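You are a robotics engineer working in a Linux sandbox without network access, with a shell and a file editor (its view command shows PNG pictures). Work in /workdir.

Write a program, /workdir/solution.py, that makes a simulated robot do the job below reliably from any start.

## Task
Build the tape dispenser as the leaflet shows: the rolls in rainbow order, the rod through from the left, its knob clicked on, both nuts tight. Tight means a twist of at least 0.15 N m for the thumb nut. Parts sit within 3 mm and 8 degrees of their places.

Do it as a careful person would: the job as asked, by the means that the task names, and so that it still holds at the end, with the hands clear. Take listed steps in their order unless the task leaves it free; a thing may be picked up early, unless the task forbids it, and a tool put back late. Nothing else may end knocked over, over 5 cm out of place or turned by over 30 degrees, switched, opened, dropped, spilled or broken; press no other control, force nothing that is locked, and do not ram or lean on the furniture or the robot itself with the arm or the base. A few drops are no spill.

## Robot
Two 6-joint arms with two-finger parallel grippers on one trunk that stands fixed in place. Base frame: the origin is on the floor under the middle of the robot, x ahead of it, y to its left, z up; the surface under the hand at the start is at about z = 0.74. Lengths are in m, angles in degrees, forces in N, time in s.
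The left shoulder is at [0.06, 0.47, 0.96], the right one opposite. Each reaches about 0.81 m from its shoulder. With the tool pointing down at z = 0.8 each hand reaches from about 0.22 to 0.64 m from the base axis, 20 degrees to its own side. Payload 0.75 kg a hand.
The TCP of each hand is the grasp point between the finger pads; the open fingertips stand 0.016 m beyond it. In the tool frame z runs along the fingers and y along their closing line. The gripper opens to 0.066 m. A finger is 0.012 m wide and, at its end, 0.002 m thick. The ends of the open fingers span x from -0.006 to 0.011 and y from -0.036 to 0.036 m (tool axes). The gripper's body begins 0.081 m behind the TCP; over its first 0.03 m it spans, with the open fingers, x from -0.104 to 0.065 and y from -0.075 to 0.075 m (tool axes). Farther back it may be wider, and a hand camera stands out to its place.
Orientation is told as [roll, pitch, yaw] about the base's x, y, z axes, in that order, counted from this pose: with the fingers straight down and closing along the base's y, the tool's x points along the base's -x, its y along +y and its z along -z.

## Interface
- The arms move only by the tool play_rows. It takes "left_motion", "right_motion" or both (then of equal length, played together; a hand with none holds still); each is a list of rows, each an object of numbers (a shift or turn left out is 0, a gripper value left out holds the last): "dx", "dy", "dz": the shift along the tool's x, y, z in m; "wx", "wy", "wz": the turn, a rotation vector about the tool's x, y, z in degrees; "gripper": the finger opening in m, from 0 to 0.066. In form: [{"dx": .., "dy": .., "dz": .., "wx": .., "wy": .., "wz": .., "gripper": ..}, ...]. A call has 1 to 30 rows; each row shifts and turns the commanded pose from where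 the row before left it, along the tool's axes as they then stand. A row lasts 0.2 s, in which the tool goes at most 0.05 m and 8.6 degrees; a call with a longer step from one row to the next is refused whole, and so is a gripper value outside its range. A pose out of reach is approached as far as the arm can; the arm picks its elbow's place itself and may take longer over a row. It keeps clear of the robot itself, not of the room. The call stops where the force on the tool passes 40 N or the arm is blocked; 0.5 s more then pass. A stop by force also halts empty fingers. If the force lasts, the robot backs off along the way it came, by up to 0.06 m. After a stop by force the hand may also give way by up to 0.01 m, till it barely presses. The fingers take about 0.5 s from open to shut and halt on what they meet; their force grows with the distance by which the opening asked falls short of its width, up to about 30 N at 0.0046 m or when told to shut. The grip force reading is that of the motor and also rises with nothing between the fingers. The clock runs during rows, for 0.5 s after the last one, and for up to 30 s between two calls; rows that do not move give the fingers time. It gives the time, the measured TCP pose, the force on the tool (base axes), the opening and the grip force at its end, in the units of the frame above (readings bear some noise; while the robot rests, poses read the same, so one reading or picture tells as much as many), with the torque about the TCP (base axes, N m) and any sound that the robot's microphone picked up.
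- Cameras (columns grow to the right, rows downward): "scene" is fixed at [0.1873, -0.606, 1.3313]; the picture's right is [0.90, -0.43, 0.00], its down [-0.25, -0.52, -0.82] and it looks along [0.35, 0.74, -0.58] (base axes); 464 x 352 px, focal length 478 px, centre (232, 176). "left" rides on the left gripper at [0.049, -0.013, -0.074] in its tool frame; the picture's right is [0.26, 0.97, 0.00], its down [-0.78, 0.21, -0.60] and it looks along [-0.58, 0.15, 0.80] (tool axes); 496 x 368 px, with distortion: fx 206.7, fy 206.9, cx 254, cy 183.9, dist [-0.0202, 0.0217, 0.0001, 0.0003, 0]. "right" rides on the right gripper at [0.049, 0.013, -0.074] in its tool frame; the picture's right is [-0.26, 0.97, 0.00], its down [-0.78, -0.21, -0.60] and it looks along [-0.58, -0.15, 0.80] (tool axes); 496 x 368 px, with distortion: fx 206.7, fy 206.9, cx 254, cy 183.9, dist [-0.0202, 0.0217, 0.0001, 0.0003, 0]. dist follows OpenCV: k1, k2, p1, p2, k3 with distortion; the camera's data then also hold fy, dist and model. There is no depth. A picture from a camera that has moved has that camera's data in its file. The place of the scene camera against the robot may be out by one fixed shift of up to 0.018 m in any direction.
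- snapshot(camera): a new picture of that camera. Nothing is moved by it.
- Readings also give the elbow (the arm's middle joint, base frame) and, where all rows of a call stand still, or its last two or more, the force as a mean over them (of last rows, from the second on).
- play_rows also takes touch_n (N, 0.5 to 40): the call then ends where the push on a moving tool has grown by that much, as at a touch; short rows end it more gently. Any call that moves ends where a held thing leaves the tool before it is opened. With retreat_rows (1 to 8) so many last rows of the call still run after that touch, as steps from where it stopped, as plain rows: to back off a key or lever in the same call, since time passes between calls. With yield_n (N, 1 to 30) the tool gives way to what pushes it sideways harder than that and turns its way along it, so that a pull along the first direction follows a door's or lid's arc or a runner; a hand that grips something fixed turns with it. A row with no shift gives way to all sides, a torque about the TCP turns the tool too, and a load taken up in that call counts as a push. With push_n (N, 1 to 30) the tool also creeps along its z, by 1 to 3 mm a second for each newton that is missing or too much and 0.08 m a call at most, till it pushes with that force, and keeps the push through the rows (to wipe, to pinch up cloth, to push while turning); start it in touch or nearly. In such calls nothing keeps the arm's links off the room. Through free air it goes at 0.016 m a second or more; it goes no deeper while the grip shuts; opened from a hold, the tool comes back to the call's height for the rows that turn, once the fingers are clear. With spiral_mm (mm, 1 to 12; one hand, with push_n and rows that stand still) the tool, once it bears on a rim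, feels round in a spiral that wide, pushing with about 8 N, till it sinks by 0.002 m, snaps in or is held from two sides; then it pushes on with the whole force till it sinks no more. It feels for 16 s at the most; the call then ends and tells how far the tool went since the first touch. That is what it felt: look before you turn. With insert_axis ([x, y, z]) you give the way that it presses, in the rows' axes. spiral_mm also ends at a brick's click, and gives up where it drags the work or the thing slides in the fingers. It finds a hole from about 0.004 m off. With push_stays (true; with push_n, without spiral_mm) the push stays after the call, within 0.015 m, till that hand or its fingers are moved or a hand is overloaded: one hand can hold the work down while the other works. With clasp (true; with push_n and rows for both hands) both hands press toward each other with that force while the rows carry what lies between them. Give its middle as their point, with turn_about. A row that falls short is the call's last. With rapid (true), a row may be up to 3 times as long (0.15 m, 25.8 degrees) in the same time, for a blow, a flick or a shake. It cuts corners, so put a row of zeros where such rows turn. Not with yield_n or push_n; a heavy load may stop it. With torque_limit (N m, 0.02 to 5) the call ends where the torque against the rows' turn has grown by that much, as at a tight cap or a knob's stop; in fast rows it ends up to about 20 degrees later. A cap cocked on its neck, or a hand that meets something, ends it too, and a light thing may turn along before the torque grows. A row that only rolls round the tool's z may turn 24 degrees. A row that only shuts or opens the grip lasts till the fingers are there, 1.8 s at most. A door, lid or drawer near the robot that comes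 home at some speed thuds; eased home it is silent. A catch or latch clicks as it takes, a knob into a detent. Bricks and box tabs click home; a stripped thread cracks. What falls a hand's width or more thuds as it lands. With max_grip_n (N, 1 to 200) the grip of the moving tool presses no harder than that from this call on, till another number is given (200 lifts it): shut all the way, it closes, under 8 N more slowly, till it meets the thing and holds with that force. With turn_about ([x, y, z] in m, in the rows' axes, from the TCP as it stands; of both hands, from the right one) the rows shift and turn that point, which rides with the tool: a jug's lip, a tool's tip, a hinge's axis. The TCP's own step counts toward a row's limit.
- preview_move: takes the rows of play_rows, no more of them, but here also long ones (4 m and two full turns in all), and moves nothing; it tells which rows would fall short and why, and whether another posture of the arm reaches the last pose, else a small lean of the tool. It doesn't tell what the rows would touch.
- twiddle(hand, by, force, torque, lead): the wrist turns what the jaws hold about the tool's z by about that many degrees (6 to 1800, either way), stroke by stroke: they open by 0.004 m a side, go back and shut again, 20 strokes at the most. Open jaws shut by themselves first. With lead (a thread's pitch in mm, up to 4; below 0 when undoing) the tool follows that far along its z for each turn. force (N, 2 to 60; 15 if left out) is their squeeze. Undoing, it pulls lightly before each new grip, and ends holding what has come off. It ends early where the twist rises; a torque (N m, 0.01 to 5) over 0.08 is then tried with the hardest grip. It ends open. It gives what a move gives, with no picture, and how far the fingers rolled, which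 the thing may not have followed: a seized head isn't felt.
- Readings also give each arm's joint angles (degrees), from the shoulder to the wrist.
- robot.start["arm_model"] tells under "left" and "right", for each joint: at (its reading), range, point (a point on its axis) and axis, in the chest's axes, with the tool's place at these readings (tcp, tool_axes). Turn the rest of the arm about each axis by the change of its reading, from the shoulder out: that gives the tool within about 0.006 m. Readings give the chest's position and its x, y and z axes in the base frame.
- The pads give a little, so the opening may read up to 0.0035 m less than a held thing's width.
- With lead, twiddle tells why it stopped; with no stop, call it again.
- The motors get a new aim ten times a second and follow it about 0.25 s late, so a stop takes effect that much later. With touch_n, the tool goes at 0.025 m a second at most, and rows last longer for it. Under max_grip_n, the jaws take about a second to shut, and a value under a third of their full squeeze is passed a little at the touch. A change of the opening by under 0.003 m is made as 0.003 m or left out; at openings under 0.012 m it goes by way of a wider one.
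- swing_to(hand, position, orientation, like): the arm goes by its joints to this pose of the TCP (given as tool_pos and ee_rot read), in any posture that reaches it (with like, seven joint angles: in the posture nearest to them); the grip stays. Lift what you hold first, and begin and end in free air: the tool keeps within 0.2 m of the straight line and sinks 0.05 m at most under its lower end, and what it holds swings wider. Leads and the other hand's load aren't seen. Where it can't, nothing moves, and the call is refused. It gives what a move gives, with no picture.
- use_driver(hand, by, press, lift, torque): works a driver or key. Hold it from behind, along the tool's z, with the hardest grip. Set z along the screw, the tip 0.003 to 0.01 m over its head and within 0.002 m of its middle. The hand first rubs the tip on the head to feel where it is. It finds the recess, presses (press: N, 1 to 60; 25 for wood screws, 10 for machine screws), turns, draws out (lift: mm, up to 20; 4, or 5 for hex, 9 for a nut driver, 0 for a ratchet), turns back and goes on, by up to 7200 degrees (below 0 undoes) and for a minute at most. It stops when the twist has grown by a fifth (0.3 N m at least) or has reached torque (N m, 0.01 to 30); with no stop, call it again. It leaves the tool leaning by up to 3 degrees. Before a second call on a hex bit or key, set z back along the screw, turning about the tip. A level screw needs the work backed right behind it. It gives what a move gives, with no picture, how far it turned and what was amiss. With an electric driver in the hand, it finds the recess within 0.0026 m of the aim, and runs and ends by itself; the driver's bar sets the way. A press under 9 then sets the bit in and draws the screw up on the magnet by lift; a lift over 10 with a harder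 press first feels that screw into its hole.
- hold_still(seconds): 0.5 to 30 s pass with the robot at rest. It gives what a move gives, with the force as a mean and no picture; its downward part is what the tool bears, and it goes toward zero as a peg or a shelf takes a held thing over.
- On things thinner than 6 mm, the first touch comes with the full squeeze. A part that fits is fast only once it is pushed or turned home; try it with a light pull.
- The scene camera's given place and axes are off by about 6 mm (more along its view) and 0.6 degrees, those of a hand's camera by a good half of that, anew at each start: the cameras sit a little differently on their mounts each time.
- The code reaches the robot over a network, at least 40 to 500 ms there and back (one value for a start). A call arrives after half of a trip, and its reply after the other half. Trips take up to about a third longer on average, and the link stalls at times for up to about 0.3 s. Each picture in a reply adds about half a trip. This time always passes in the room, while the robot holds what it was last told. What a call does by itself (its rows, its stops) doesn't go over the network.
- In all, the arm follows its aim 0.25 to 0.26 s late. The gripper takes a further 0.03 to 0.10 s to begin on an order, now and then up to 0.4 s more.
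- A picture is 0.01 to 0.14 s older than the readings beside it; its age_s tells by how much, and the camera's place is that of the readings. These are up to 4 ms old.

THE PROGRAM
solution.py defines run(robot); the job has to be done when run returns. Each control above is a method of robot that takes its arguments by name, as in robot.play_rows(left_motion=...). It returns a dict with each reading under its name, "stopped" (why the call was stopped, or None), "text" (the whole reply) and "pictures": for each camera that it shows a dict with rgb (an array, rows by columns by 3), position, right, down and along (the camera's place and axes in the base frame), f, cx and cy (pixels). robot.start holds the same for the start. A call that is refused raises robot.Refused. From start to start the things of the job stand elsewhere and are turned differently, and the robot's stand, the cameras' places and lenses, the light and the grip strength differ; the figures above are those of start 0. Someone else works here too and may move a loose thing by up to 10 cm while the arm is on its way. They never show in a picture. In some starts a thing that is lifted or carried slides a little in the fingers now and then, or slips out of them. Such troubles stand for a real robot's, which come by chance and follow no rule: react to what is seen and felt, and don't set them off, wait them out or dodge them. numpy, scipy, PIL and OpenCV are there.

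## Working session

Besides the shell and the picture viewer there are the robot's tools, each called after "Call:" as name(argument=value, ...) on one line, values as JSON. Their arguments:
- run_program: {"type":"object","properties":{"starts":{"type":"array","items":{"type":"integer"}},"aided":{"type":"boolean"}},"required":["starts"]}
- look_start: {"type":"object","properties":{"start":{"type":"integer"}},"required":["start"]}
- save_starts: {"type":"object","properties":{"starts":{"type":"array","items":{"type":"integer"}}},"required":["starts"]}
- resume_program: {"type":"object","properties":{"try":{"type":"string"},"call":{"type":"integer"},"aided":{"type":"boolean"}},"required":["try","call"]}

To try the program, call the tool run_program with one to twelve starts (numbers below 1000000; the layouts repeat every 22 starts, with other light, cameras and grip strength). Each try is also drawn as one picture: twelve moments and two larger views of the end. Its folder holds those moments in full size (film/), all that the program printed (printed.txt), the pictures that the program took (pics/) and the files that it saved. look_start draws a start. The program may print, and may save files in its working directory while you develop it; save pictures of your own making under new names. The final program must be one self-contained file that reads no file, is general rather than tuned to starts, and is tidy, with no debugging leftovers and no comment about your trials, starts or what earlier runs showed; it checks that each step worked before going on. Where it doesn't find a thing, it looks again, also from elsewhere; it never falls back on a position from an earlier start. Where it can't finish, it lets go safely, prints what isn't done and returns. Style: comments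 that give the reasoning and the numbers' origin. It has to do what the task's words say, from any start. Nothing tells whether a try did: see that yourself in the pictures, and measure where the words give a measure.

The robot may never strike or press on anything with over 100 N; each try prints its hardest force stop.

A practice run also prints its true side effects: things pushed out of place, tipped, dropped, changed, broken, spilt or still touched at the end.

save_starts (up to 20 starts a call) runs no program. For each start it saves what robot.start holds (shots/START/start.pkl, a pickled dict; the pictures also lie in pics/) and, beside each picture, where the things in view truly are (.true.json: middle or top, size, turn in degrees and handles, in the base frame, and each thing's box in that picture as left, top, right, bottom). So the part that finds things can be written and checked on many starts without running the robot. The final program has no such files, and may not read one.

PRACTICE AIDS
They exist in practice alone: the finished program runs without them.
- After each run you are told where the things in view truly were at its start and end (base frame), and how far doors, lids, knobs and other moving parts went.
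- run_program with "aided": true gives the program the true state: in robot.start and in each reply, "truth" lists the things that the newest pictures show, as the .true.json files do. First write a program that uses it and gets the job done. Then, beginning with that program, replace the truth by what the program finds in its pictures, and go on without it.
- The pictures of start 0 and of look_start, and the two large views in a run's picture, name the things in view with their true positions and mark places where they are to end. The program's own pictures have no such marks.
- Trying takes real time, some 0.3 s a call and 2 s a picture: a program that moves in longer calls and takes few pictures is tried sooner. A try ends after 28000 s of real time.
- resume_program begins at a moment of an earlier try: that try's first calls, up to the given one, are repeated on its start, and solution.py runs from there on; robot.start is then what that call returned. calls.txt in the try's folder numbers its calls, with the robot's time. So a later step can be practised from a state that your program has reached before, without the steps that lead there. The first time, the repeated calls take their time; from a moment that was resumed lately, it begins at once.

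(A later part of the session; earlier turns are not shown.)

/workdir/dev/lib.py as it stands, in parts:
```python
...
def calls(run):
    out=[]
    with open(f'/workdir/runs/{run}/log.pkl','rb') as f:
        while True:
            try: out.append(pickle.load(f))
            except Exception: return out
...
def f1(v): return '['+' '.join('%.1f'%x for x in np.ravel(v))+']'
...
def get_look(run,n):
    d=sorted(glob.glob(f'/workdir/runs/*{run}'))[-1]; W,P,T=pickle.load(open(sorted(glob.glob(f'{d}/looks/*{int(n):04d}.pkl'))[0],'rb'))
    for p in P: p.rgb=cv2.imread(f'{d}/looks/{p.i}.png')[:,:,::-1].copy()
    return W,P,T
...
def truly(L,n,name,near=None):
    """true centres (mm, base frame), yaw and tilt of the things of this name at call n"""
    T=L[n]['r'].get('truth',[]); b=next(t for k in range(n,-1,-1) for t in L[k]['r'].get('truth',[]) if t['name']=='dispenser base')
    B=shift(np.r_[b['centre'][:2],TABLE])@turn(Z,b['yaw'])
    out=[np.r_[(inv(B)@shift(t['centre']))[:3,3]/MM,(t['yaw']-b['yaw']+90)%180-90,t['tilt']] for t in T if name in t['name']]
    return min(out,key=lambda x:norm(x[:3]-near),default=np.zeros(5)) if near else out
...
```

Call:
run_program(starts=[47,48,49,50,52,54,58,59,60,61,62,64], aided=true)

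```text
start 47: the program ran to its end; ended at 1694 s after 936 calls; force stops 0; side effects: roll rod is still touched; roll knob is still touched; picture: runs/023_start47/film.png
truly, at the start (base frame, m): dispenser base middle [0.428, -0.132, 0.767], turned -61.0 degrees; end plate middle [0.339, 0.261, 0.776], turned -79.0 degrees; end plate middle [0.374, 0.078, 0.776], turned -79.0 degrees; divider middle [0.345, 0.23, 0.772], turned -79.0 degrees; divider middle [0.351, 0.2, 0.772], turned -79.0 degrees; divider middle [0.357, 0.169, 0.772], turned -79.0 degrees; divider middle [0.362, 0.139, 0.772], turned -79.0 degrees; divider middle [0.368, 0.108, 0.772], turned -79.0 degrees; spotted tape roll middle [0.472, 0.135, 0.769], turned -92.0 degrees; spotted tape roll middle [0.553, 0.256, 0.747], turned -20.0 degrees; spotted tape roll middle [0.47, 0.067, 0.769], turned -92.0 degrees; spotted tape roll middle [0.481, 0.3, 0.747], turned -19.0 degrees; spotted tape roll middle [0.471, 0.101, 0.769], turned -92.0 degrees; spotted tape roll middle [0.473, 0.169, 0.769], turned -92.0 degrees; dispenser rod middle [0.631, 0.09, 0.762], turned 176.0 degrees; tear bar middle [0.584, 0.094, 0.762], turned -94.0 degrees
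truly, at the end (base frame, m): dispenser base middle [0.283, -0.129, 0.767], turned -131.0 degrees; end plate middle [0.352, -0.085, 0.776], turned -131.0 degrees; end plate middle [0.249, -0.205, 0.776], turned 50.0 degrees; divider middle [0.319, -0.125, 0.772], turned -131.0 degrees; divider middle [0.302, -0.144, 0.772], turned 49.0 degrees; divider middle [0.336, -0.105, 0.772], turned -131.0 degrees; divider middle [0.284, -0.164, 0.772], turned 49.0 degrees; divider middle [0.267, -0.185, 0.772], turned -131.0 degrees; spotted tape roll middle [0.343, -0.096, 0.771], turned -131.0 degrees; spotted tape roll middle [0.327, -0.115, 0.771], turned -131.0 degrees; dispenser rod middle [0.303, -0.142, 0.772], turned 138.0 degrees; tear bar middle [0.584, 0.094, 0.762], turned -94.0 degrees; rod knob middle [0.217, -0.242, 0.773], turned 147.0 degrees; thumb nut middle [0.625, -0.095, 0.747], turned 170.0 degrees; thumb nut middle [0.566, -0.063, 0.747], turned -171.0 degrees; tape holder middle [0.473, 0.129, 0.747], turned -91.0 degrees

start 48: the program ran to its end; ended at 2290 s after 1164 calls; force stops 0; side effects: none; picture: runs/023_start48/film.png
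truly, at the start (base frame, m): dispenser base middle [0.347, -0.203, 0.767], turned -158.0 degrees; end plate middle [0.403, 0.137, 0.776], turned -109.0 degrees; end plate middle [0.344, -0.039, 0.776], turned -109.0 degrees; divider middle [0.393, 0.108, 0.772], turned -109.0 degrees; divider middle [0.383, 0.078, 0.772], turned -109.0 degrees; divider middle [0.374, 0.049, 0.772], turned -109.0 degrees; divider middle [0.364, 0.02, 0.772], turned -109.0 degrees; divider middle [0.354, -0.01, 0.772], turned -109.0 degrees; spotted tape roll middle [0.503, 0.059, 0.769], turned -92.0 degrees; spotted tape roll middle [0.507, 0.161, 0.769], turned -92.0 degrees; spotted tape roll middle [0.5, -0.009, 0.769], turned -92.0 degrees; spotted tape roll middle [0.506, 0.127, 0.769], turned -92.0 degrees; spotted tape roll middle [0.502, 0.025, 0.769], turned -92.0 degrees; spotted tape roll middle [0.504, 0.093, 0.769], turned -92.0 degrees; dispenser rod middle [0.643, 0.043, 0.762], turned -170.0 degrees; tear bar middle [0.597, 0.035, 0.762], turned -80.0 degrees
truly, at the end (base frame, m): dispenser base middle [0.303, -0.207, 0.767], turned -116.0 degrees; end plate middle [0.361, -0.145, 0.776], turned -116.0 degrees; end plate middle [0.289, -0.289, 0.776], turned -116.0 degrees; divider middle [0.336, -0.194, 0.772], turned -116.0 degrees; divider middle [0.325, -0.217, 0.772], turned 64.0 degrees; divider middle [0.348, -0.171, 0.772], turned -116.0 degrees; divider middle [0.313, -0.241, 0.772], turned -116.0 degrees; divider middle [0.301, -0.264, 0.772], turned -116.0 degrees; spotted tape roll middle [0.354, -0.159, 0.771], turned -116.0 degrees; spotted tape roll middle [0.342, -0.183, 0.771], turned -116.0 degrees; spotted tape roll middle [0.33, -0.206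, 0.771], turned 64.0 degrees; spotted tape roll middle [0.319, -0.229, 0.771], turned -116.0 degrees; spotted tape roll middle [0.307, -0.252, 0.771], turned 64.0 degrees; spotted tape roll middle [0.296, -0.275, 0.771], turned -116.0 degrees; dispenser rod middle [0.327, -0.213, 0.772], turned 153.0 degrees; tear bar middle [0.265, -0.188, 0.774], turned -117.0 degrees

start 49: the program ran to its end; ended at 2196 s after 1012 calls; force stops 0; side effects: none; picture: runs/023_start49/film.png
truly, at the start (base frame, m): dispenser base middle [0.418, -0.219, 0.767], turned 20.0 degrees; end plate middle [0.434, 0.243, 0.776], turned -92.0 degrees; end plate middle [0.426, 0.057, 0.776], turned -92.0 degrees; divider middle [0.433, 0.212, 0.772], turned -92.0 degrees; divider middle [0.431, 0.181, 0.772], turned -92.0 degrees; divider middle [0.43, 0.15, 0.772], turned -92.0 degrees; divider middle [0.429, 0.119, 0.772], turned -92.0 degrees; divider middle [0.428, 0.088, 0.772], turned -92.0 degrees; spotted tape roll middle [0.51, 0.14, 0.769], turned -90.0 degrees; spotted tape roll middle [0.512, 0.316, 0.747], turned -95.0 degrees; spotted tape roll middle [0.546, 0.016, 0.761], turned -5.0 degrees; spotted tape roll middle [0.548, 0.264, 0.761], turned 74.0 degrees; spotted tape roll middle [0.51, 0.106, 0.769], turned -90.0 degrees; spotted tape roll middle [0.51, 0.174, 0.769], turned -90.0 degrees; dispenser rod middle [0.647, 0.173, 0.762], turned -177.0 degrees; tear bar middle [0.347, 0.07, 0.746], turned 83.0 degrees
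truly, at the end (base frame, m): dispenser base middle [0.253, 0.151, 0.767], turned 92.0 degrees; end plate middle [0.226, 0.231, 0.776], turned -88.0 degrees; end plate middle [0.233, 0.07, 0.776], turned -88.0 degrees; divider middle [0.232, 0.098, 0.772], turned -88.0 degrees; divider middle [0.229, 0.15, 0.772], turned -87.0 degrees; divider middle [0.23, 0.124, 0.772], turned -88.0 degrees; divider middle [0.228, 0.176, 0.772], turned -88.0 degrees; divider middle [0.227, 0.202, 0.772], turned -88.0 degrees; spotted tape roll middle [0.232, 0.085, 0.771], turned -88.0 degrees; spotted tape roll middle [0.231, 0.11, 0.771], turned 92.0 degrees; spotted tape roll middle [0.23, 0.137, 0.771], turned 92.0 degrees; spotted tape roll middle [0.229, 0.163, 0.771], turned 92.0 degrees; spotted tape roll middle [0.228, 0.19, 0.771], turned -88.0 degrees; spotted tape roll middle [0.227, 0.215, 0.771], turned -88.0 degrees; dispenser rod middle [0.229, 0.145, 0.772], turned 3.0 degrees; tear bar middle [0.296, 0.152, 0.774], turned 92.0 degrees

start 50: the program ran to its end; ended at 2268 s after 1173 calls; force stops 0; side effects: none; picture: runs/023_start50/film.png
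truly, at the start (base frame, m): dispenser base middle [0.382, -0.092, 0.767], turned 25.0 degrees; end plate middle [0.393, 0.255, 0.776], turned -112.0 degrees; end plate middle [0.324, 0.083, 0.776], turned -112.0 degrees; divider middle [0.382, 0.227, 0.772], turned -112.0 degrees; divider middle [0.37, 0.198, 0.772], turned -112.0 degrees; divider middle [0.358, 0.169, 0.772], turned -112.0 degrees; divider middle [0.347, 0.14, 0.772], turned -112.0 degrees; divider middle [0.335, 0.112, 0.772], turned -112.0 degrees; spotted tape roll middle [0.483, 0.182, 0.769], turned -85.0 degrees; spotted tape roll middle [0.474, 0.284, 0.769], turned -85.0 degrees; spotted tape roll middle [0.625, -0.01, 0.761], turned 156.0 degrees; spotted tape roll middle [0.477, 0.25, 0.769], turned -85.0 degrees; spotted tape roll middle [0.486, 0.148, 0.769], turned -85.0 degrees; spotted tape roll middle [0.48, 0.216, 0.769], turned -85.0 degrees; dispenser rod middle [0.638, 0.122, 0.762], turned 178.0 degrees; tear bar middle [0.591, 0.125, 0.762], turned -92.0 degrees
truly, at the end (base frame, m): dispenser base middle [0.306, -0.058, 0.767], turned -110.0 degrees; end plate middle [0.356, 0.009, 0.776], turned -110.0 degrees; end plate middle [0.301, -0.143, 0.776], turned -110.0 degrees; divider middle [0.346, -0.018, 0.772], turned -110.0 degrees; divider middle [0.32, -0.091, 0.772], turned 70.0 degrees; divider middle [0.311, -0.116, 0.772], turned 70.0 degrees; divider middle [0.337, -0.042, 0.772], turned 70.0 degrees; divider middle [0.328, -0.067, 0.772], turned -110.0 degrees; spotted tape roll middle [0.351, -0.005, 0.771], turned -110.0 degrees; spotted tape roll middle [0.342, -0.03, 0.771], turned -110.0 degrees; spotted tape roll middle [0.332, -0.055, 0.771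], turned 70.0 degrees; spotted tape roll middle [0.324, -0.079, 0.771], turned -110.0 degrees; spotted tape roll middle [0.315, -0.103, 0.771], turned -110.0 degrees; spotted tape roll middle [0.306, -0.127, 0.771], turned 70.0 degrees; dispenser rod middle [0.33, -0.063, 0.772], turned 160.0 degrees; tear bar middle [0.267, -0.044, 0.774], turned -110.0 degrees

start 52: the program ran to its end; ended at 2257 s after 1091 calls; force stops 1, the hardest at 40 N; side effects: none; picture: runs/023_start52/film.png
truly, at the start (base frame, m): dispenser base middle [0.452, -0.238, 0.767], turned -104.0 degrees; end plate middle [0.311, 0.064, 0.776], turned -99.0 degrees; end plate middle [0.283, -0.12, 0.776], turned -99.0 degrees; divider middle [0.306, 0.034, 0.772], turned -99.0 degrees; divider middle [0.302, 0.003, 0.772], turned -99.0 degrees; divider middle [0.297, -0.028, 0.772], turned -99.0 degrees; divider middle [0.292, -0.058, 0.772], turned -99.0 degrees; divider middle [0.287, -0.089, 0.772], turned -99.0 degrees; spotted tape roll middle [0.437, 0.01, 0.769], turned -84.0 degrees; spotted tape roll middle [0.395, 0.185, 0.747], turned -118.0 degrees; spotted tape roll middle [0.444, -0.057, 0.769], turned -84.0 degrees; spotted tape roll middle [0.602, 0.144, 0.747], turned 122.0 degrees; spotted tape roll middle [0.44, -0.023, 0.769], turned -84.0 degrees; spotted tape roll middle [0.468, 0.066, 0.761], turned 11.0 degrees; dispenser rod middle [0.612, -0.013, 0.762], turned 180.0 degrees; tear bar middle [0.588, -0.287, 0.757], turned -86.0 degrees
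truly, at the end (base frame, m): dispenser base middle [0.374, -0.251, 0.767], turned -66.0 degrees; end plate middle [0.363, -0.168, 0.776], turned 114.0 degrees; end plate middle [0.429, -0.315, 0.776], turned -66.0 degrees; divider middle [0.406, -0.265, 0.772], turned 114.0 degrees; divider middle [0.396, -0.241, 0.772], turned -66.0 degrees; divider middle [0.385, -0.217, 0.772], turned -66.0 degrees; divider middle [0.375, -0.194, 0.772], turned -66.0 degrees; divider middle [0.417, -0.289, 0.772], turned -66.0 degrees; spotted tape roll middle [0.37, -0.183, 0.771], turned -66.0 degrees; spotted tape roll middle [0.381, -0.206, 0.771], turned -66.0 degrees; spotted tape roll middle [0.391, -0.23, 0.771], turned -66.0 degrees; spotted tape roll middle [0.402, -0.253, 0.771], turned -66.0 degrees; spotted tape roll middle [0.412, -0.276, 0.771], turned 114.0 degrees; spotted tape roll middle [0.422, -0.3, 0.771], turned -66.0 degrees; dispenser rod middle [0.393, -0.237, 0.772], turned -156.0 degrees; tear bar middle [0.335, -0.268, 0.774], turned -66.0 degrees

start 54: the program ran to its end; ended at 1680 s after 930 calls; force stops 0; side effects: none; picture: runs/023_start54/film.png
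truly, at the start (base frame, m): dispenser base middle [0.492, -0.084, 0.767], turned 2.0 degrees; end plate middle [0.322, 0.209, 0.776], turned -55.0 degrees; end plate middle [0.428, 0.057, 0.776], turned -55.0 degrees; divider middle [0.339, 0.184, 0.772], turned -55.0 degrees; divider middle [0.357, 0.158, 0.772], turned -55.0 degrees; divider middle [0.375, 0.133, 0.772], turned -55.0 degrees; divider middle [0.393, 0.107, 0.772], turned -55.0 degrees; divider middle [0.41, 0.082, 0.772], turned -55.0 degrees; spotted tape roll middle [0.533, 0.159, 0.769], turned -87.0 degrees; spotted tape roll middle [0.427, 0.298, 0.747], turned -126.0 degrees; spotted tape roll middle [0.537, 0.091, 0.769], turned -87.0 degrees; spotted tape roll middle [0.551, 0.329, 0.761], turned -100.0 degrees; spotted tape roll middle [0.535, 0.125, 0.769], turned -87.0 degrees; spotted tape roll middle [0.531, 0.193, 0.769], turned -87.0 degrees; dispenser rod middle [0.698, 0.21, 0.762], turned 171.0 degrees; tear bar middle [0.652, 0.219, 0.762], turned -100.0 degrees
truly, at the end (base frame, m): dispenser base middle [0.296, -0.025, 0.767], turned -87.0 degrees; end plate middle [0.317, 0.057, 0.776], turned -87.0 degrees; end plate middle [0.325, -0.104, 0.776], turned 93.0 degrees; divider middle [0.322, -0.05, 0.772], turned 93.0 degrees; divider middle [0.318, 0.028, 0.772], turned -87.0 degrees; divider middle [0.319, 0.002, 0.772], turned -87.0 degrees; divider middle [0.321, -0.024, 0.772], turned -87.0 degrees; divider middle [0.323, -0.076, 0.772], turned -87.0 degrees; dispenser rod middle [0.321, -0.019, 0.772], turned -177.0 degrees; tear bar middle [0.379, 0.318, 0.746], turned -67.0 degrees; rod knob middle [0.326, -0.119, 0.772], turned -177.0 degrees; thumb nut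 middle [0.643, -0.057, 0.747], turned -155.0 degrees; thumb nut middle [0.628, -0.133, 0.747], turned 47.0 degrees; plate holder middle [0.373, 0.134, 0.748], turned -55.0 degrees; tape holder middle [0.538, 0.159, 0.747], turned -86.0 degrees; ink swatch middle [0.466, 0.416, 0.791], turned -90.0 degrees

start 58: the program ran to its end; ended at 2041 s after 959 calls; force stops 0; side effects: none; picture: runs/023_start58/film.png
truly, at the start (base frame, m): dispenser base middle [0.462, -0.155, 0.767], turned 154.0 degrees; end plate middle [0.414, 0.225, 0.776], turned -110.0 degrees; end plate middle [0.351, 0.05, 0.776], turned -110.0 degrees; divider middle [0.403, 0.196, 0.772], turned -110.0 degrees; divider middle [0.393, 0.166, 0.772], turned -110.0 degrees; divider middle [0.382, 0.137, 0.772], turned -110.0 degrees; divider middle [0.372, 0.108, 0.772], turned -110.0 degrees; divider middle [0.361, 0.079, 0.772], turned -110.0 degrees; spotted tape roll middle [0.51, 0.14, 0.769], turned -90.0 degrees; spotted tape roll middle [0.476, 0.323, 0.761], turned 9.0 degrees; spotted tape roll middle [0.51, 0.072, 0.769], turned -90.0 degrees; spotted tape roll middle [0.66, 0.277, 0.747], turned 10.0 degrees; spotted tape roll middle [0.51, 0.106, 0.769], turned -90.0 degrees; spotted tape roll middle [0.51, 0.174, 0.769], turned -90.0 degrees; dispenser rod middle [0.624, 0.119, 0.762], turned -179.0 degrees; tear bar middle [0.578, 0.172, 0.761], turned 93.0 degrees
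truly, at the end (base frame, m): dispenser base middle [0.309, -0.114, 0.767], turned -118.0 degrees; end plate middle [0.368, -0.053, 0.776], turned -118.0 degrees; end plate middle [0.292, -0.196, 0.776], turned 62.0 degrees; divider middle [0.33, -0.125, 0.772], turned 62.0 degrees; divider middle [0.342, -0.102, 0.772], turned 62.0 degrees; divider middle [0.354, -0.079, 0.772], turned -118.0 degrees; divider middle [0.318, -0.148, 0.772], turned -118.0 degrees; divider middle [0.305, -0.171, 0.772], turned -118.0 degrees; spotted tape roll middle [0.36, -0.068, 0.771], turned -118.0 degrees; spotted tape roll middle [0.348, -0.09, 0.771], turned 62.0 degrees; spotted tape roll middle [0.336, -0.112, 0.771], turned -118.0 degrees; spotted tape roll middle [0.323, -0.137, 0.771], turned -118.0 degrees; spotted tape roll middle [0.312, -0.159, 0.771], turned -118.0 degrees; spotted tape roll middle [0.299, -0.183, 0.771], turned -118.0 degrees; dispenser rod middle [0.332, -0.12, 0.772], turned 152.0 degrees; tear bar middle [0.271, -0.093, 0.774], turned 62.0 degrees

start 59: the program ran to its end; ended at 1509 s after 770 calls; force stops 0; side effects: roll bar is still touched; picture: runs/023_start59/film.png
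truly, at the start (base frame, m): dispenser base middle [0.393, -0.206, 0.767], turned 19.0 degrees; end plate middle [0.386, 0.11, 0.776], turned -121.0 degrees; end plate middle [0.29, -0.049, 0.776], turned -121.0 degrees; divider middle [0.37, 0.084, 0.772], turned -121.0 degrees; divider middle [0.354, 0.057, 0.772], turned -121.0 degrees; divider middle [0.338, 0.031, 0.772], turned -121.0 degrees; divider middle [0.322, 0.004, 0.772], turned -121.0 degrees; divider middle [0.306, -0.023, 0.772], turned -121.0 degrees; spotted tape roll middle [0.51, 0.04, 0.769], turned -90.0 degrees; spotted tape roll middle [0.416, 0.186, 0.747], turned -28.0 degrees; spotted tape roll middle [0.51, -0.028, 0.769], turned -90.0 degrees; spotted tape roll middle [0.51, 0.108, 0.769], turned -90.0 degrees; spotted tape roll middle [0.51, 0.006, 0.769], turned -90.0 degrees; spotted tape roll middle [0.51, 0.074, 0.769], turned -90.0 degrees; dispenser rod middle [0.619, 0.012, 0.762], turned -177.0 degrees; tear bar middle [0.572, 0.01, 0.762], turned -87.0 degrees
truly, at the end (base frame, m): dispenser base middle [0.308, -0.205, 0.767], turned -80.0 degrees; end plate middle [0.317, -0.121, 0.776], turned 100.0 degrees; divider middle [0.332, -0.201, 0.772], turned -80.0 degrees; divider middle [0.327, -0.175, 0.772], turned -80.0 degrees; divider middle [0.337, -0.226, 0.772], turned -80.0 degrees; divider middle [0.323, -0.15, 0.772], turned -80.0 degrees; spotted tape roll middle [0.32, -0.137, 0.771], turned -80.0 degrees; spotted tape roll middle [0.325, -0.163, 0.771], turned 100.0 degrees; spotted tape roll middle [0.329, -0.188, 0.771], turned -80.0 degrees; dispenser rod middle [0.331, -0.196, 0.772], turned -169.0 degrees; tear bar middle [0.5, -0.236, 0.793],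 turned -99.0 degrees; thumb nut middle [0.548, -0.313, 0.747], turned -63.0 degrees; thumb nut middle [0.589, -0.188, 0.747], turned -80.0 degrees; plate holder middle [0.335, 0.03, 0.748], turned -119.0 degrees; tape holder middle [0.51, 0.033, 0.747], turned -92.0 degrees; rod rest middle [0.593, 0.012, 0.75], turned -87.0 degrees

start 60: the program ran to its end; ended at 2870 s after 1297 calls; force stops 0; side effects: none; picture: runs/023_start60/film.png
truly, at the start (base frame, m): dispenser base middle [0.457, -0.164, 0.767], turned -95.0 degrees; end plate middle [0.397, 0.168, 0.776], turned -114.0 degrees; end plate middle [0.322, -0.002, 0.776], turned -114.0 degrees; divider middle [0.385, 0.14, 0.772], turned -114.0 degrees; divider middle [0.372, 0.111, 0.772], turned -114.0 degrees; divider middle [0.36, 0.083, 0.772], turned -114.0 degrees; divider middle [0.347, 0.055, 0.772], turned -114.0 degrees; divider middle [0.335, 0.026, 0.772], turned -114.0 degrees; spotted tape roll middle [0.519, 0.087, 0.769], turned -86.0 degrees; spotted tape roll middle [0.668, 0.262, 0.747], turned 177.0 degrees; spotted tape roll middle [0.524, 0.019, 0.769], turned -86.0 degrees; spotted tape roll middle [0.514, 0.155, 0.769], turned -86.0 degrees; spotted tape roll middle [0.522, 0.053, 0.769], turned -86.0 degrees; spotted tape roll middle [0.517, 0.121, 0.769], turned -86.0 degrees; dispenser rod middle [0.674, 0.098, 0.762], turned -178.0 degrees; tear bar middle [0.627, 0.097, 0.762], turned -88.0 degrees
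truly, at the end (base frame, m): dispenser base middle [0.3, -0.16, 0.767], turned -93.0 degrees; end plate middle [0.329, -0.082, 0.776], turned 87.0 degrees; end plate middle [0.32, -0.242, 0.776], turned -93.0 degrees; divider middle [0.324, -0.162, 0.772], turned -93.0 degrees; divider middle [0.323, -0.188, 0.772], turned -93.0 degrees; divider middle [0.326, -0.136, 0.772], turned -93.0 degrees; divider middle [0.328, -0.11, 0.772], turned -93.0 degrees; divider middle [0.321, -0.214, 0.772], turned -93.0 degrees; spotted tape roll middle [0.327, -0.123, 0.771], turned -93.0 degrees; spotted tape roll middle [0.325, -0.149, 0.771], turned -93.0 degrees; spotted tape roll middle [0.324, -0.175, 0.771], turned -93.0 degrees; spotted tape roll middle [0.322, -0.201, 0.771], turned -93.0 degrees; spotted tape roll middle [0.321, -0.227, 0.771], turned -93.0 degrees; dispenser rod middle [0.325, -0.158, 0.772], turned 177.0 degrees; tear bar middle [0.259, -0.158, 0.774], turned -93.0 degrees; rod knob middle [0.319, -0.258, 0.772], turned 177.0 degrees

start 61: the program ran to its end; ended at 2216 s after 1037 calls; force stops 0; side effects: none; picture: runs/023_start61/film.png
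truly, at the start (base frame, m): dispenser base middle [0.368, -0.139, 0.767], turned 163.0 degrees; end plate middle [0.413, 0.192, 0.776], turned -102.0 degrees; end plate middle [0.375, 0.01, 0.776], turned -102.0 degrees; divider middle [0.406, 0.162, 0.772], turned -102.0 degrees; divider middle [0.4, 0.131, 0.772], turned -102.0 degrees; divider middle [0.394, 0.101, 0.772], turned -102.0 degrees; divider middle [0.388, 0.07, 0.772], turned -102.0 degrees; divider middle [0.382, 0.04, 0.772], turned -102.0 degrees; spotted tape roll middle [0.529, 0.063, 0.769], turned -90.0 degrees; spotted tape roll middle [0.309, 0.269, 0.747], turned 137.0 degrees; spotted tape roll middle [0.529, -0.005, 0.769], turned -90.0 degrees; spotted tape roll middle [0.529, 0.131, 0.769], turned -90.0 degrees; spotted tape roll middle [0.529, 0.029, 0.769], turned -90.0 degrees; spotted tape roll middle [0.529, 0.097, 0.769], turned -90.0 degrees; dispenser rod middle [0.641, 0.139, 0.762], turned 177.0 degrees; tear bar middle [0.575, 0.291, 0.746], turned -176.0 degrees
truly, at the end (base frame, m): dispenser base middle [0.267, 0.145, 0.767], turned 84.0 degrees; end plate middle [0.252, 0.228, 0.776], turned -97.0 degrees; end plate middle [0.234, 0.068, 0.776], turned -97.0 degrees; divider middle [0.246, 0.174, 0.772], turned -96.0 degrees; divider middle [0.243, 0.148, 0.772], turned -97.0 degrees; divider middle [0.249, 0.199, 0.772], turned -96.0 degrees; divider middle [0.237, 0.096, 0.772], turned -96.0 degrees; divider middle [0.24, 0.122, 0.772], turned -96.0 degrees; spotted tape roll middle [0.236, 0.084, 0.771], turned 84.0 degrees; spotted tape roll middle [0.238, 0.109, 0.771], turned -96.0 degrees; spotted tape roll middle [0.241, 0.135, 0.771], turned -96.0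 degrees; spotted tape roll middle [0.244, 0.161, 0.771], turned -96.0 degrees; spotted tape roll middle [0.247, 0.188, 0.771], turned -96.0 degrees; tear bar middle [0.308, 0.141, 0.774], turned 84.0 degrees; rod knob middle [0.254, 0.242, 0.772], turned -6.0 degrees; thumb nut middle [0.316, 0.21, 0.787], turned 79.0 degrees

start 62: the program ran to its end; ended at 1904 s after 896 calls; force stops 0; side effects: none; picture: runs/023_start62/film.png
truly, at the start (base frame, m): dispenser base middle [0.416, -0.136, 0.767], turned -154.0 degrees; end plate middle [0.346, 0.253, 0.776], turned -76.0 degrees; end plate middle [0.393, 0.073, 0.776], turned -76.0 degrees; divider middle [0.354, 0.223, 0.772], turned -76.0 degrees; divider middle [0.362, 0.193, 0.772], turned -76.0 degrees; divider middle [0.37, 0.163, 0.772], turned -76.0 degrees; divider middle [0.377, 0.133, 0.772], turned -76.0 degrees; divider middle [0.385, 0.103, 0.772], turned -76.0 degrees; spotted tape roll middle [0.506, 0.119, 0.769], turned -90.0 degrees; spotted tape roll middle [0.626, 0.29, 0.747], turned 54.0 degrees; spotted tape roll middle [0.506, 0.051, 0.769], turned -90.0 degrees; spotted tape roll middle [0.519, 0.289, 0.747], turned 171.0 degrees; spotted tape roll middle [0.506, 0.085, 0.769], turned -90.0 degrees; spotted tape roll middle [0.506, 0.153, 0.769], turned -90.0 degrees; dispenser rod middle [0.635, 0.128, 0.762], turned -170.0 degrees; tear bar middle [0.588, 0.122, 0.762], turned -80.0 degrees
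truly, at the end (base frame, m): dispenser base middle [0.322, -0.068, 0.767], turned -113.0 degrees; end plate middle [0.376, -0.004, 0.776], turned -113.0 degrees; end plate middle [0.312, -0.151, 0.776], turned -114.0 degrees; divider middle [0.344, -0.078, 0.772], turned 67.0 degrees; divider middle [0.365, -0.03, 0.772], turned -113.0 degrees; divider middle [0.323, -0.125, 0.772], turned 67.0 degrees; divider middle [0.354, -0.054, 0.772], turned -113.0 degrees; divider middle [0.334, -0.101, 0.772], turned -113.0 degrees; spotted tape roll middle [0.369, -0.019, 0.771], turned -113.0 degrees; spotted tape roll middle [0.359, -0.041, 0.771], turned -113.0 degrees; spotted tape roll middle [0.349, -0.066, 0.771], turned -113.0 degrees; spotted tape roll middle [0.339, -0.089, 0.771], turned -113.0 degrees; spotted tape roll middle [0.328, -0.113, 0.771], turned -113.0 degrees; spotted tape roll middle [0.317, -0.138, 0.771], turned -113.0 degrees; dispenser rod middle [0.346, -0.073, 0.772], turned 156.0 degrees; tear bar middle [0.283, -0.051, 0.774], turned -113.0 degrees

start 64: the program ran to its end; ended at 1905 s after 934 calls; force stops 0; side effects: none; picture: runs/023_start64/film.png
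truly, at the start (base frame, m): dispenser base middle [0.455, -0.192, 0.767], turned 174.0 degrees; end plate middle [0.424, 0.166, 0.776], turned -92.0 degrees; end plate middle [0.417, -0.02, 0.776], turned -92.0 degrees; divider middle [0.423, 0.135, 0.772], turned -92.0 degrees; divider middle [0.421, 0.104, 0.772], turned -92.0 degrees; divider middle [0.42, 0.073, 0.772], turned -92.0 degrees; divider middle [0.419, 0.042, 0.772], turned -92.0 degrees; divider middle [0.418, 0.011, 0.772], turned -92.0 degrees; spotted tape roll middle [0.518, 0.07, 0.769], turned -91.0 degrees; spotted tape roll middle [0.458, 0.252, 0.747], turned 9.0 degrees; spotted tape roll middle [0.517, 0.002, 0.769], turned -91.0 degrees; spotted tape roll middle [0.593, 0.229, 0.747], turned 122.0 degrees; spotted tape roll middle [0.518, 0.036, 0.769], turned -91.0 degrees; spotted tape roll middle [0.518, 0.104, 0.769], turned -91.0 degrees; dispenser rod middle [0.64, 0.061, 0.762], turned 178.0 degrees; tear bar middle [0.346, 0.242, 0.746], turned -83.0 degrees
truly, at the end (base frame, m): dispenser base middle [0.288, 0.042, 0.767], turned -99.0 degrees; end plate middle [0.324, 0.118, 0.776], turned -99.0 degrees; end plate middle [0.3, -0.041, 0.776], turned -98.0 degrees; divider middle [0.316, 0.064, 0.772], turned -99.0 degrees; divider middle [0.308, 0.013, 0.772], turned -98.0 degrees; divider middle [0.32, 0.09, 0.772], turned -99.0 degrees; divider middle [0.312, 0.038, 0.772], turned -99.0 degrees; divider middle [0.304, -0.013, 0.772], turned -98.0 degrees; spotted tape roll middle [0.321, 0.103, 0.771], turned -99.0 degrees; spotted tape roll middle [0.317, 0.077, 0.771], turned -99.0 degrees; spotted tape roll middle [0.313, 0.051, 0.771], turned -99.0 degrees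; spotted tape roll middle [0.31, 0.025, 0.771], turned -99.0 degrees; spotted tape roll middle [0.306, 0.001, 0.771], turned -99.0 degrees; spotted tape roll middle [0.302, -0.025, 0.771], turned -99.0 degrees; dispenser rod middle [0.313, 0.043, 0.772], turned 171.0 degrees; tear bar middle [0.246, 0.049, 0.774], turned -98.0 degrees
```

```bash
cd /workdir; sort -n tmp/mem.txt | tail -1; cat > ov <<'E'
#!/bin/bash
for d in /workdir/runs/$1_*; do echo -n "${d##*start}: "; awk '/^Looking again/{sub(/Looking again: (the |a )?/,""); t=substr($0,1,48)} /STATE trouble/{printf "%s %s; ", $1, t} /STATE (done|error)/{printf "%s %s %s", $1,$4,$5} /^Not done/{printf "%s ",$0}' $d/out.txt | sed 's/ is not seen where it was[a-z ]*/ NS/g'; echo; done
E
chmod +x ov; ./ov 023
```

```text
2655
47: #562 rod does not go home; #628 rod does not go home; #806 base NS; #819 base NS; #856 base NS; #936 base NS; 
48: #607 rod does not go home; #1164 done t=2289
49: #859 nut is not tight yet; #966 base NS; #1012 done t=2196
50: #206 right hand finds no clear way; #207 right hand finds no clear way; #312 yellow roll does not go home; #951 jaws did not close on the nut as they should; #1173 done t=2268
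52: #608 knob does not go home; #859 nut is nowhere to be seen; #1091 done t=2257
54: #543 rod does not slide through; #796 bar NS; #801 bar NS; #864 bar NS; #870 bar NS; #930 jaws did not close on the bar as they should; 
58: #959 done t=2041
59: #174 violet roll NS; #181 violet roll NS; #211 violet roll NS; #218 violet roll NS; #762 bar NS; #770 bar NS; 
60: #476 divider has left the fingers; #550 hand cannot get to where it is needed; #1039 nut has left the fingers; #1297 done t=2870
61: #184 red roll NS; #186 red roll NS; #1037 done t=2216
62: #896 done t=1904
64: #934 done t=1905
```

```bash
cd /workdir; R=023 W=125 ./p 47 480 565 | grep -v "^#[0-9]* see" | head -50
```

```text
#482 grip rod [0.3 -0.4 1.4 -0.2 0.9 0.2] width 20.7 of 22
#498 feed 0 aim [0.0 0.0 0.0] start [-1.0 0.5 0.2]
#501 gone [4.3 -1.3 0.8] [17.2 -6.7 -7.4]
#507 feed 1 aim [0.0 0.0 0.0] start [-0.8 -0.4 -0.1]
#510 gone [4.4 -0.5 -2.3] [16.7 -6.3 -6.8]
#520 feed 0 aim [0.0 0.0 0.0] start [0.4 0.6 -0.2]
#523 gone [4.2 -0.4 -0.8] [19.2 -8.1 -6.0]
#525 feed 1 aim [0.0 -0.0 0.0] start [-0.0 0.2 0.3]
#528 gone [4.4 0.1 0.7] [12.8 -5.0 -6.3]
#538 feed 0 aim [0.0 0.0 0.0] start [0.2 0.7 -0.8]
#541 gone [4.6 -1.0 -3.3] [12.2 -4.4 -6.1]
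#542 feed 1 aim [0.0 -0.0 -0.0] start [-1.2 0.4 -0.1]
#545 gone [4.8 -0.4 -1.1] [16.6 -7.6 -6.2]
#549 feed 0 aim [0.0 0.0 0.0] start [1.0 0.1 -0.4]
#552 gone [4.1 -1.0 -1.9] [8.3 -2.3 1.3]
#559 feed 1 aim [0.0 -0.0 0.0] start [0.6 -0.1 -0.3]
#562 gone [3.8 -1.7 -2.0] [16.0 -6.8 -7.4]
Looking again: the rod does not go home
#562 == STATE trouble t=988 cpu=54 mem=230
```

```bash
cd /workdir && R=023 W=135 ./p 47 745 822 | cut -c1-135
```

```text
#768 == STATE survey t=1307 cpu=82 mem=230
#768 fetch knob left 22.5 lean 20 to None [360.0 0.0 751.0]
#770 see l roll ra 0.85/82 d0.1,0.1 | knob 0.80/51 d0.3,0.5
#775 grip knob [-1.1 0.0 0.3 -0.1 -0.4 0.0] width 21.0 of 22
#780 see lr knob 0.86/70 d0.4,1.4
#788 LOW knob 0.55/96 [-1.6 0.0 -0.1 0.0 0.3 0.7]
#788 see lr knob 0.55/96 d1.6,0.7 > d2.7,1.6
#788 rests knob [-2.6 -0.2 -0.8 -0.3 -0.9 -1.4]
#788 fetch knob right 13.6 lean 14 to base [95.0 24.0 33.0]
#791 see r knob 0.74/42 d0.8,0.4 > d0.8,0.4
#794 grip knob [0.8 -0.4 1.1 0.1 0.3 -0.2] width 21.0 of 22
#800 see lr base 0.87/686 d0.2,0.1 | knob 0.79/70 d1.8,0.6 > d1.8,0.6
#803 see l base 0.99/120 d0.4,0.0 | rod 0.81/27 d0.8,0.9
#806 LOW base 0.55/137 [-0.1 -0.2 0.0 0.0 0.0 -0.1]
#806 LOW base 0.55/0 [-0.1 -0.2 0.0 0.0 0.0 -0.1]
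Looking again: the base is not seen where it was expected
#806 == STATE trouble t=1397 cpu=87 mem=291
#813 see lr base 0.84/964 d0.3,0.2 | knob 0.93/40 d0.6,0.3
#816 see l base 0.97/125 d0.3,0.1 | rod 0.85/27 d1.4,0.3
#819 LOW base 0.59/136 [-0.2 0.2 -0.0 0.0 0.0 0.0]
#819 LOW base 0.59/0 [-0.2 0.2 -0.0 0.0 0.0 0.0]
Looking again: the base is not seen where it was expected
#819 == STATE trouble t=1428 cpu=88 mem=291
```

```bash
cd /workdir && R=023 W=135 ./p 47 474 502; R=023 W=135 ./p 47 629 745 | grep -v "^#[0-9]* see" | head -44; R=023 W=135 ./p 47 823 936 | grep -v "^#[0-9]* see"; ./v 023_start47 60 491 501 523
```

```text
#482 grip rod [0.3 -0.4 1.4 -0.2 0.9 0.2] width 20.7 of 22
#488 see lr base 0.94/369 d0.4,0.1 | rod 0.89/132 d2.1,0.8
#491 see lr base 0.96/371 d0.1,0.0 | rod 0.90/125 d0.8,0.5
#498 feed 0 aim [0.0 0.0 0.0] start [-1.0 0.5 0.2]
#501 see lr base 0.66/375 d0.7,0.8 > d4.4,0.7 | rod 0.90/124 d1.0,0.8
#501 gone [4.3 -1.3 0.8] [17.2 -6.7 -7.4]
#665 feed 0 aim [0.0 0.0 0.0] start [0.5 0.1 0.5]
#668 gone [11.9 -0.8 1.3] [16.0 -11.2 -8.1]
#673 feed 0 aim [0.0 0.0 0.0] start [-0.9 0.5 -0.3]
#676 gone [12.5 0.6 -0.1] [-7.1 7.7 4.5]
#682 feed 0 aim [0.0 0.0 0.0] start [1.2 0.1 0.1]
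#685 gone [12.8 0.4 -0.5] [-10.7 13.1 4.6]
#689 feed 0 aim [0.0 0.0 0.0] start [-0.2 -0.5 -0.1]
#692 gone [12.8 -1.3 0.2] [-11.4 13.8 3.4]
#695 feed 0 aim [0.0 0.0 0.0] start [-0.4 0.2 0.4]
#698 gone [10.3 -0.5 0.9] [-12.9 18.2 2.4]
#703 rests rod [0.7 -0.0 -0.4 -0.0 -1.0 0.2]
#713 pushed to -40.1 of -39.0, seen [-38.3 -0.1 0.0 0.0 0.1 -0.2] [-11.6 14.2 5.1]
#716 pushed to -13.0 of -13.0, seen [-11.6 -0.1 -0.1 -0.0 0.1 0.1] [-11.8 15.6 5.3]
#719 pushed to -1.5 of 1.0, seen [0.7 0.1 0.8 -0.0 -0.4 -0.1] [-7.0 13.4 4.7]
#856 LOW base 0.54/141 [-0.2 0.0 0.0 0.0 0.0 0.0]
#856 LOW base 0.54/0 [-0.2 0.0 0.0 0.0 0.0 0.0]
Looking again: the base is not seen where it was expected
#856 == STATE trouble t=1516 cpu=99 mem=291
#870 rests knob [-0.8 1.9 -0.6 0.0 0.8 -0.7]
#916 == STATE survey t=1642 cpu=111 mem=294
#916 fetch knob right 14.7 lean 14 to base [95.0 24.0 33.0]
#925 grip knob [0.3 -0.5 1.2 0.2 -0.2 -0.2] width 20.7 of 22
#936 LOW base 0.56/135 [0.4 0.1 0.0 -0.0 0.0 -0.1]
#936 LOW base 0.56/0 [0.4 0.1 0.0 -0.0 0.0 -0.1]
Looking again: the base is not seen where it was expected
#936 == STATE trouble t=1694 cpu=113 mem=294
```

View /workdir/tmp/a.png

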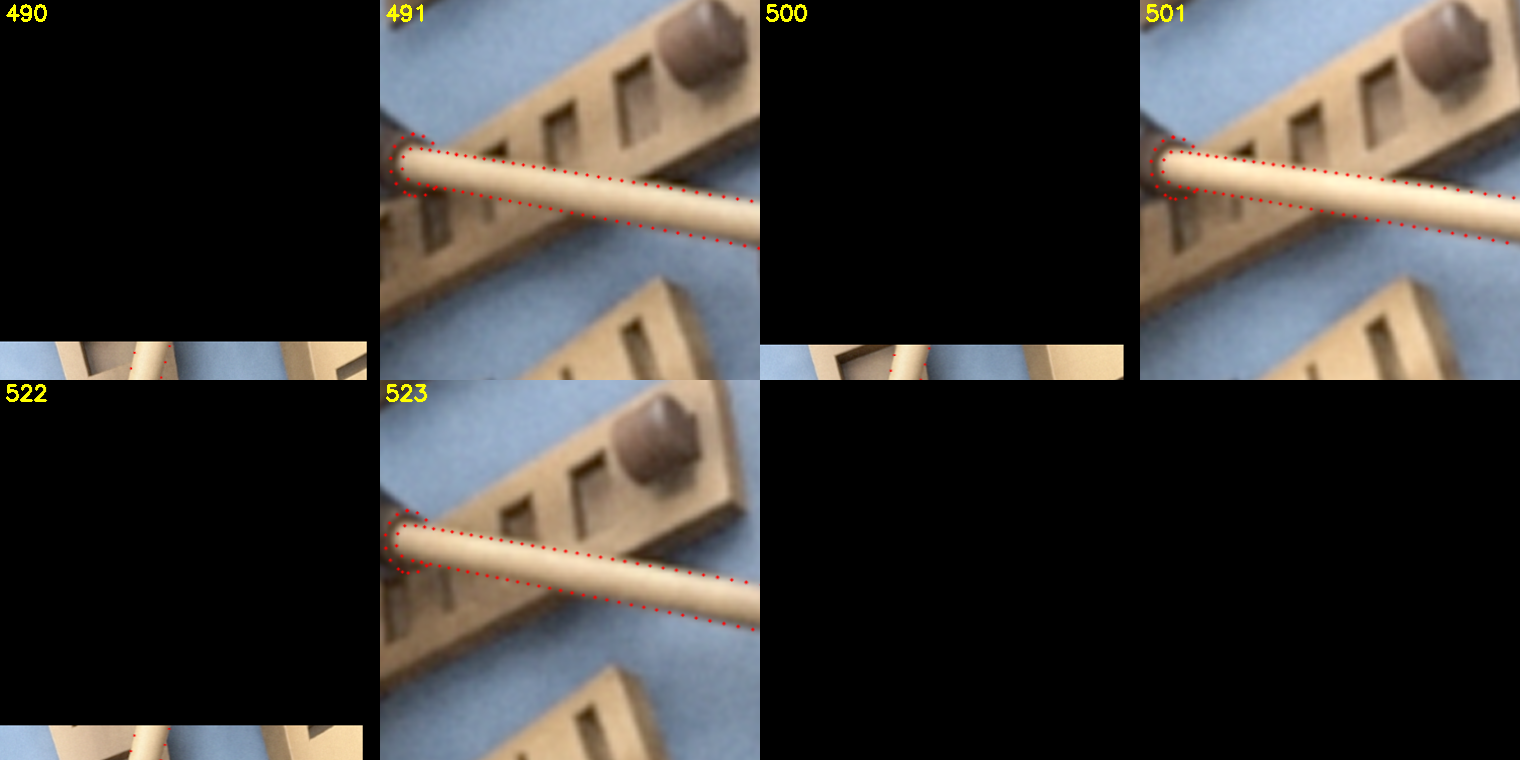

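```bash
cd /workdir && ./v 023_start47 0 523 806; cat > tmp/x.py <<'E'
import sys; sys.path.insert(0,'/workdir/dev')
from lib import *
L=calls('023_start47')
for n in (491,501,510,523,528,541,552,562,668,676):
    W,P,T=get_look('023_start47',n); r=T[-1]; M=inv(T[0].pose)@r.pose
    print(n,'est',f1(M[:3,3]/MM),'dir',f1(np.degrees(M[1:3,0])),'tip',f1((M@mm(ROD_TIP))[:3,3]/MM),'true',f1(truly(L,n,'dispenser rod')),f1(r.parent.joints))
E
python tmp/x.py
```

```text
491 est [-188.4 23.0 31.4] dir [-0.2 -0.6] tip [-87.4 22.7 30.4] true [-188.3 22.2 30.0 84.0 92.0] [28.5 41.1 84.4 24.0 46.9 73.2]
501 est [-184.6 20.7 33.1] dir [1.1 0.1] tip [-83.7 22.7 33.3] true [-184.2 19.3 31.0 86.0 92.0] [29.6 40.8 84.7 23.8 46.4 75.0]
510 est [-184.5 21.3 33.0] dir [1.3 -1.6] tip [-83.6 23.5 30.2] true [-185.3 21.0 32.0 82.0 93.0] [30.9 40.8 83.8 21.1 46.5 77.6]
523 est [-184.7 22.0 32.3] dir [0.9 -1.2] tip [-83.8 23.6 30.2] true [-185.0 20.5 31.0 83.0 92.0] [31.3 41.7 82.4 21.6 46.8 76.6]
528 est [-184.6 22.4 33.8] dir [1.0 -1.2] tip [-83.6 24.1 31.7] true [-184.4 23.3 32.0 83.0 93.0] [32.0 42.2 81.0 20.3 47.8 78.1]
541 est [-184.3 21.5 32.8] dir [0.9 -1.7] tip [-83.4 23.0 29.7] true [-184.8 20.1 31.0 81.0 93.0] [32.9 42.4 80.3 18.9 48.0 79.3]
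552 est [-184.9 22.2 30.5] dir [0.5 -1.4] tip [-83.9 23.0 28.1] true [-185.1 22.3 29.0 80.0 93.0] [33.8 43.5 78.8 18.2 48.1 79.8]
562 est [-185.2 20.5 29.0] dir [1.0 -0.6] tip [-84.2 22.3 28.0] true [-185.2 20.5 28.0 84.0 92.0] [34.1 43.9 78.6 18.8 48.2 79.9]
668 est [-177.1 23.3 35.1] dir [-0.0 -0.7] tip [-76.1 23.2 33.8] true [-175.2 25.3 36.0 77.0 92.0] [40.0 44.5 77.4 19.2 38.9 76.4]
676 est [-145.5 25.0 35.3] dir [-0.3 -1.6] tip [-44.5 24.6 32.4] true [-143.9 26.8 36.0 70.0 92.0] [43.8 44.8 76.4 16.1 38.4 82.0]
```

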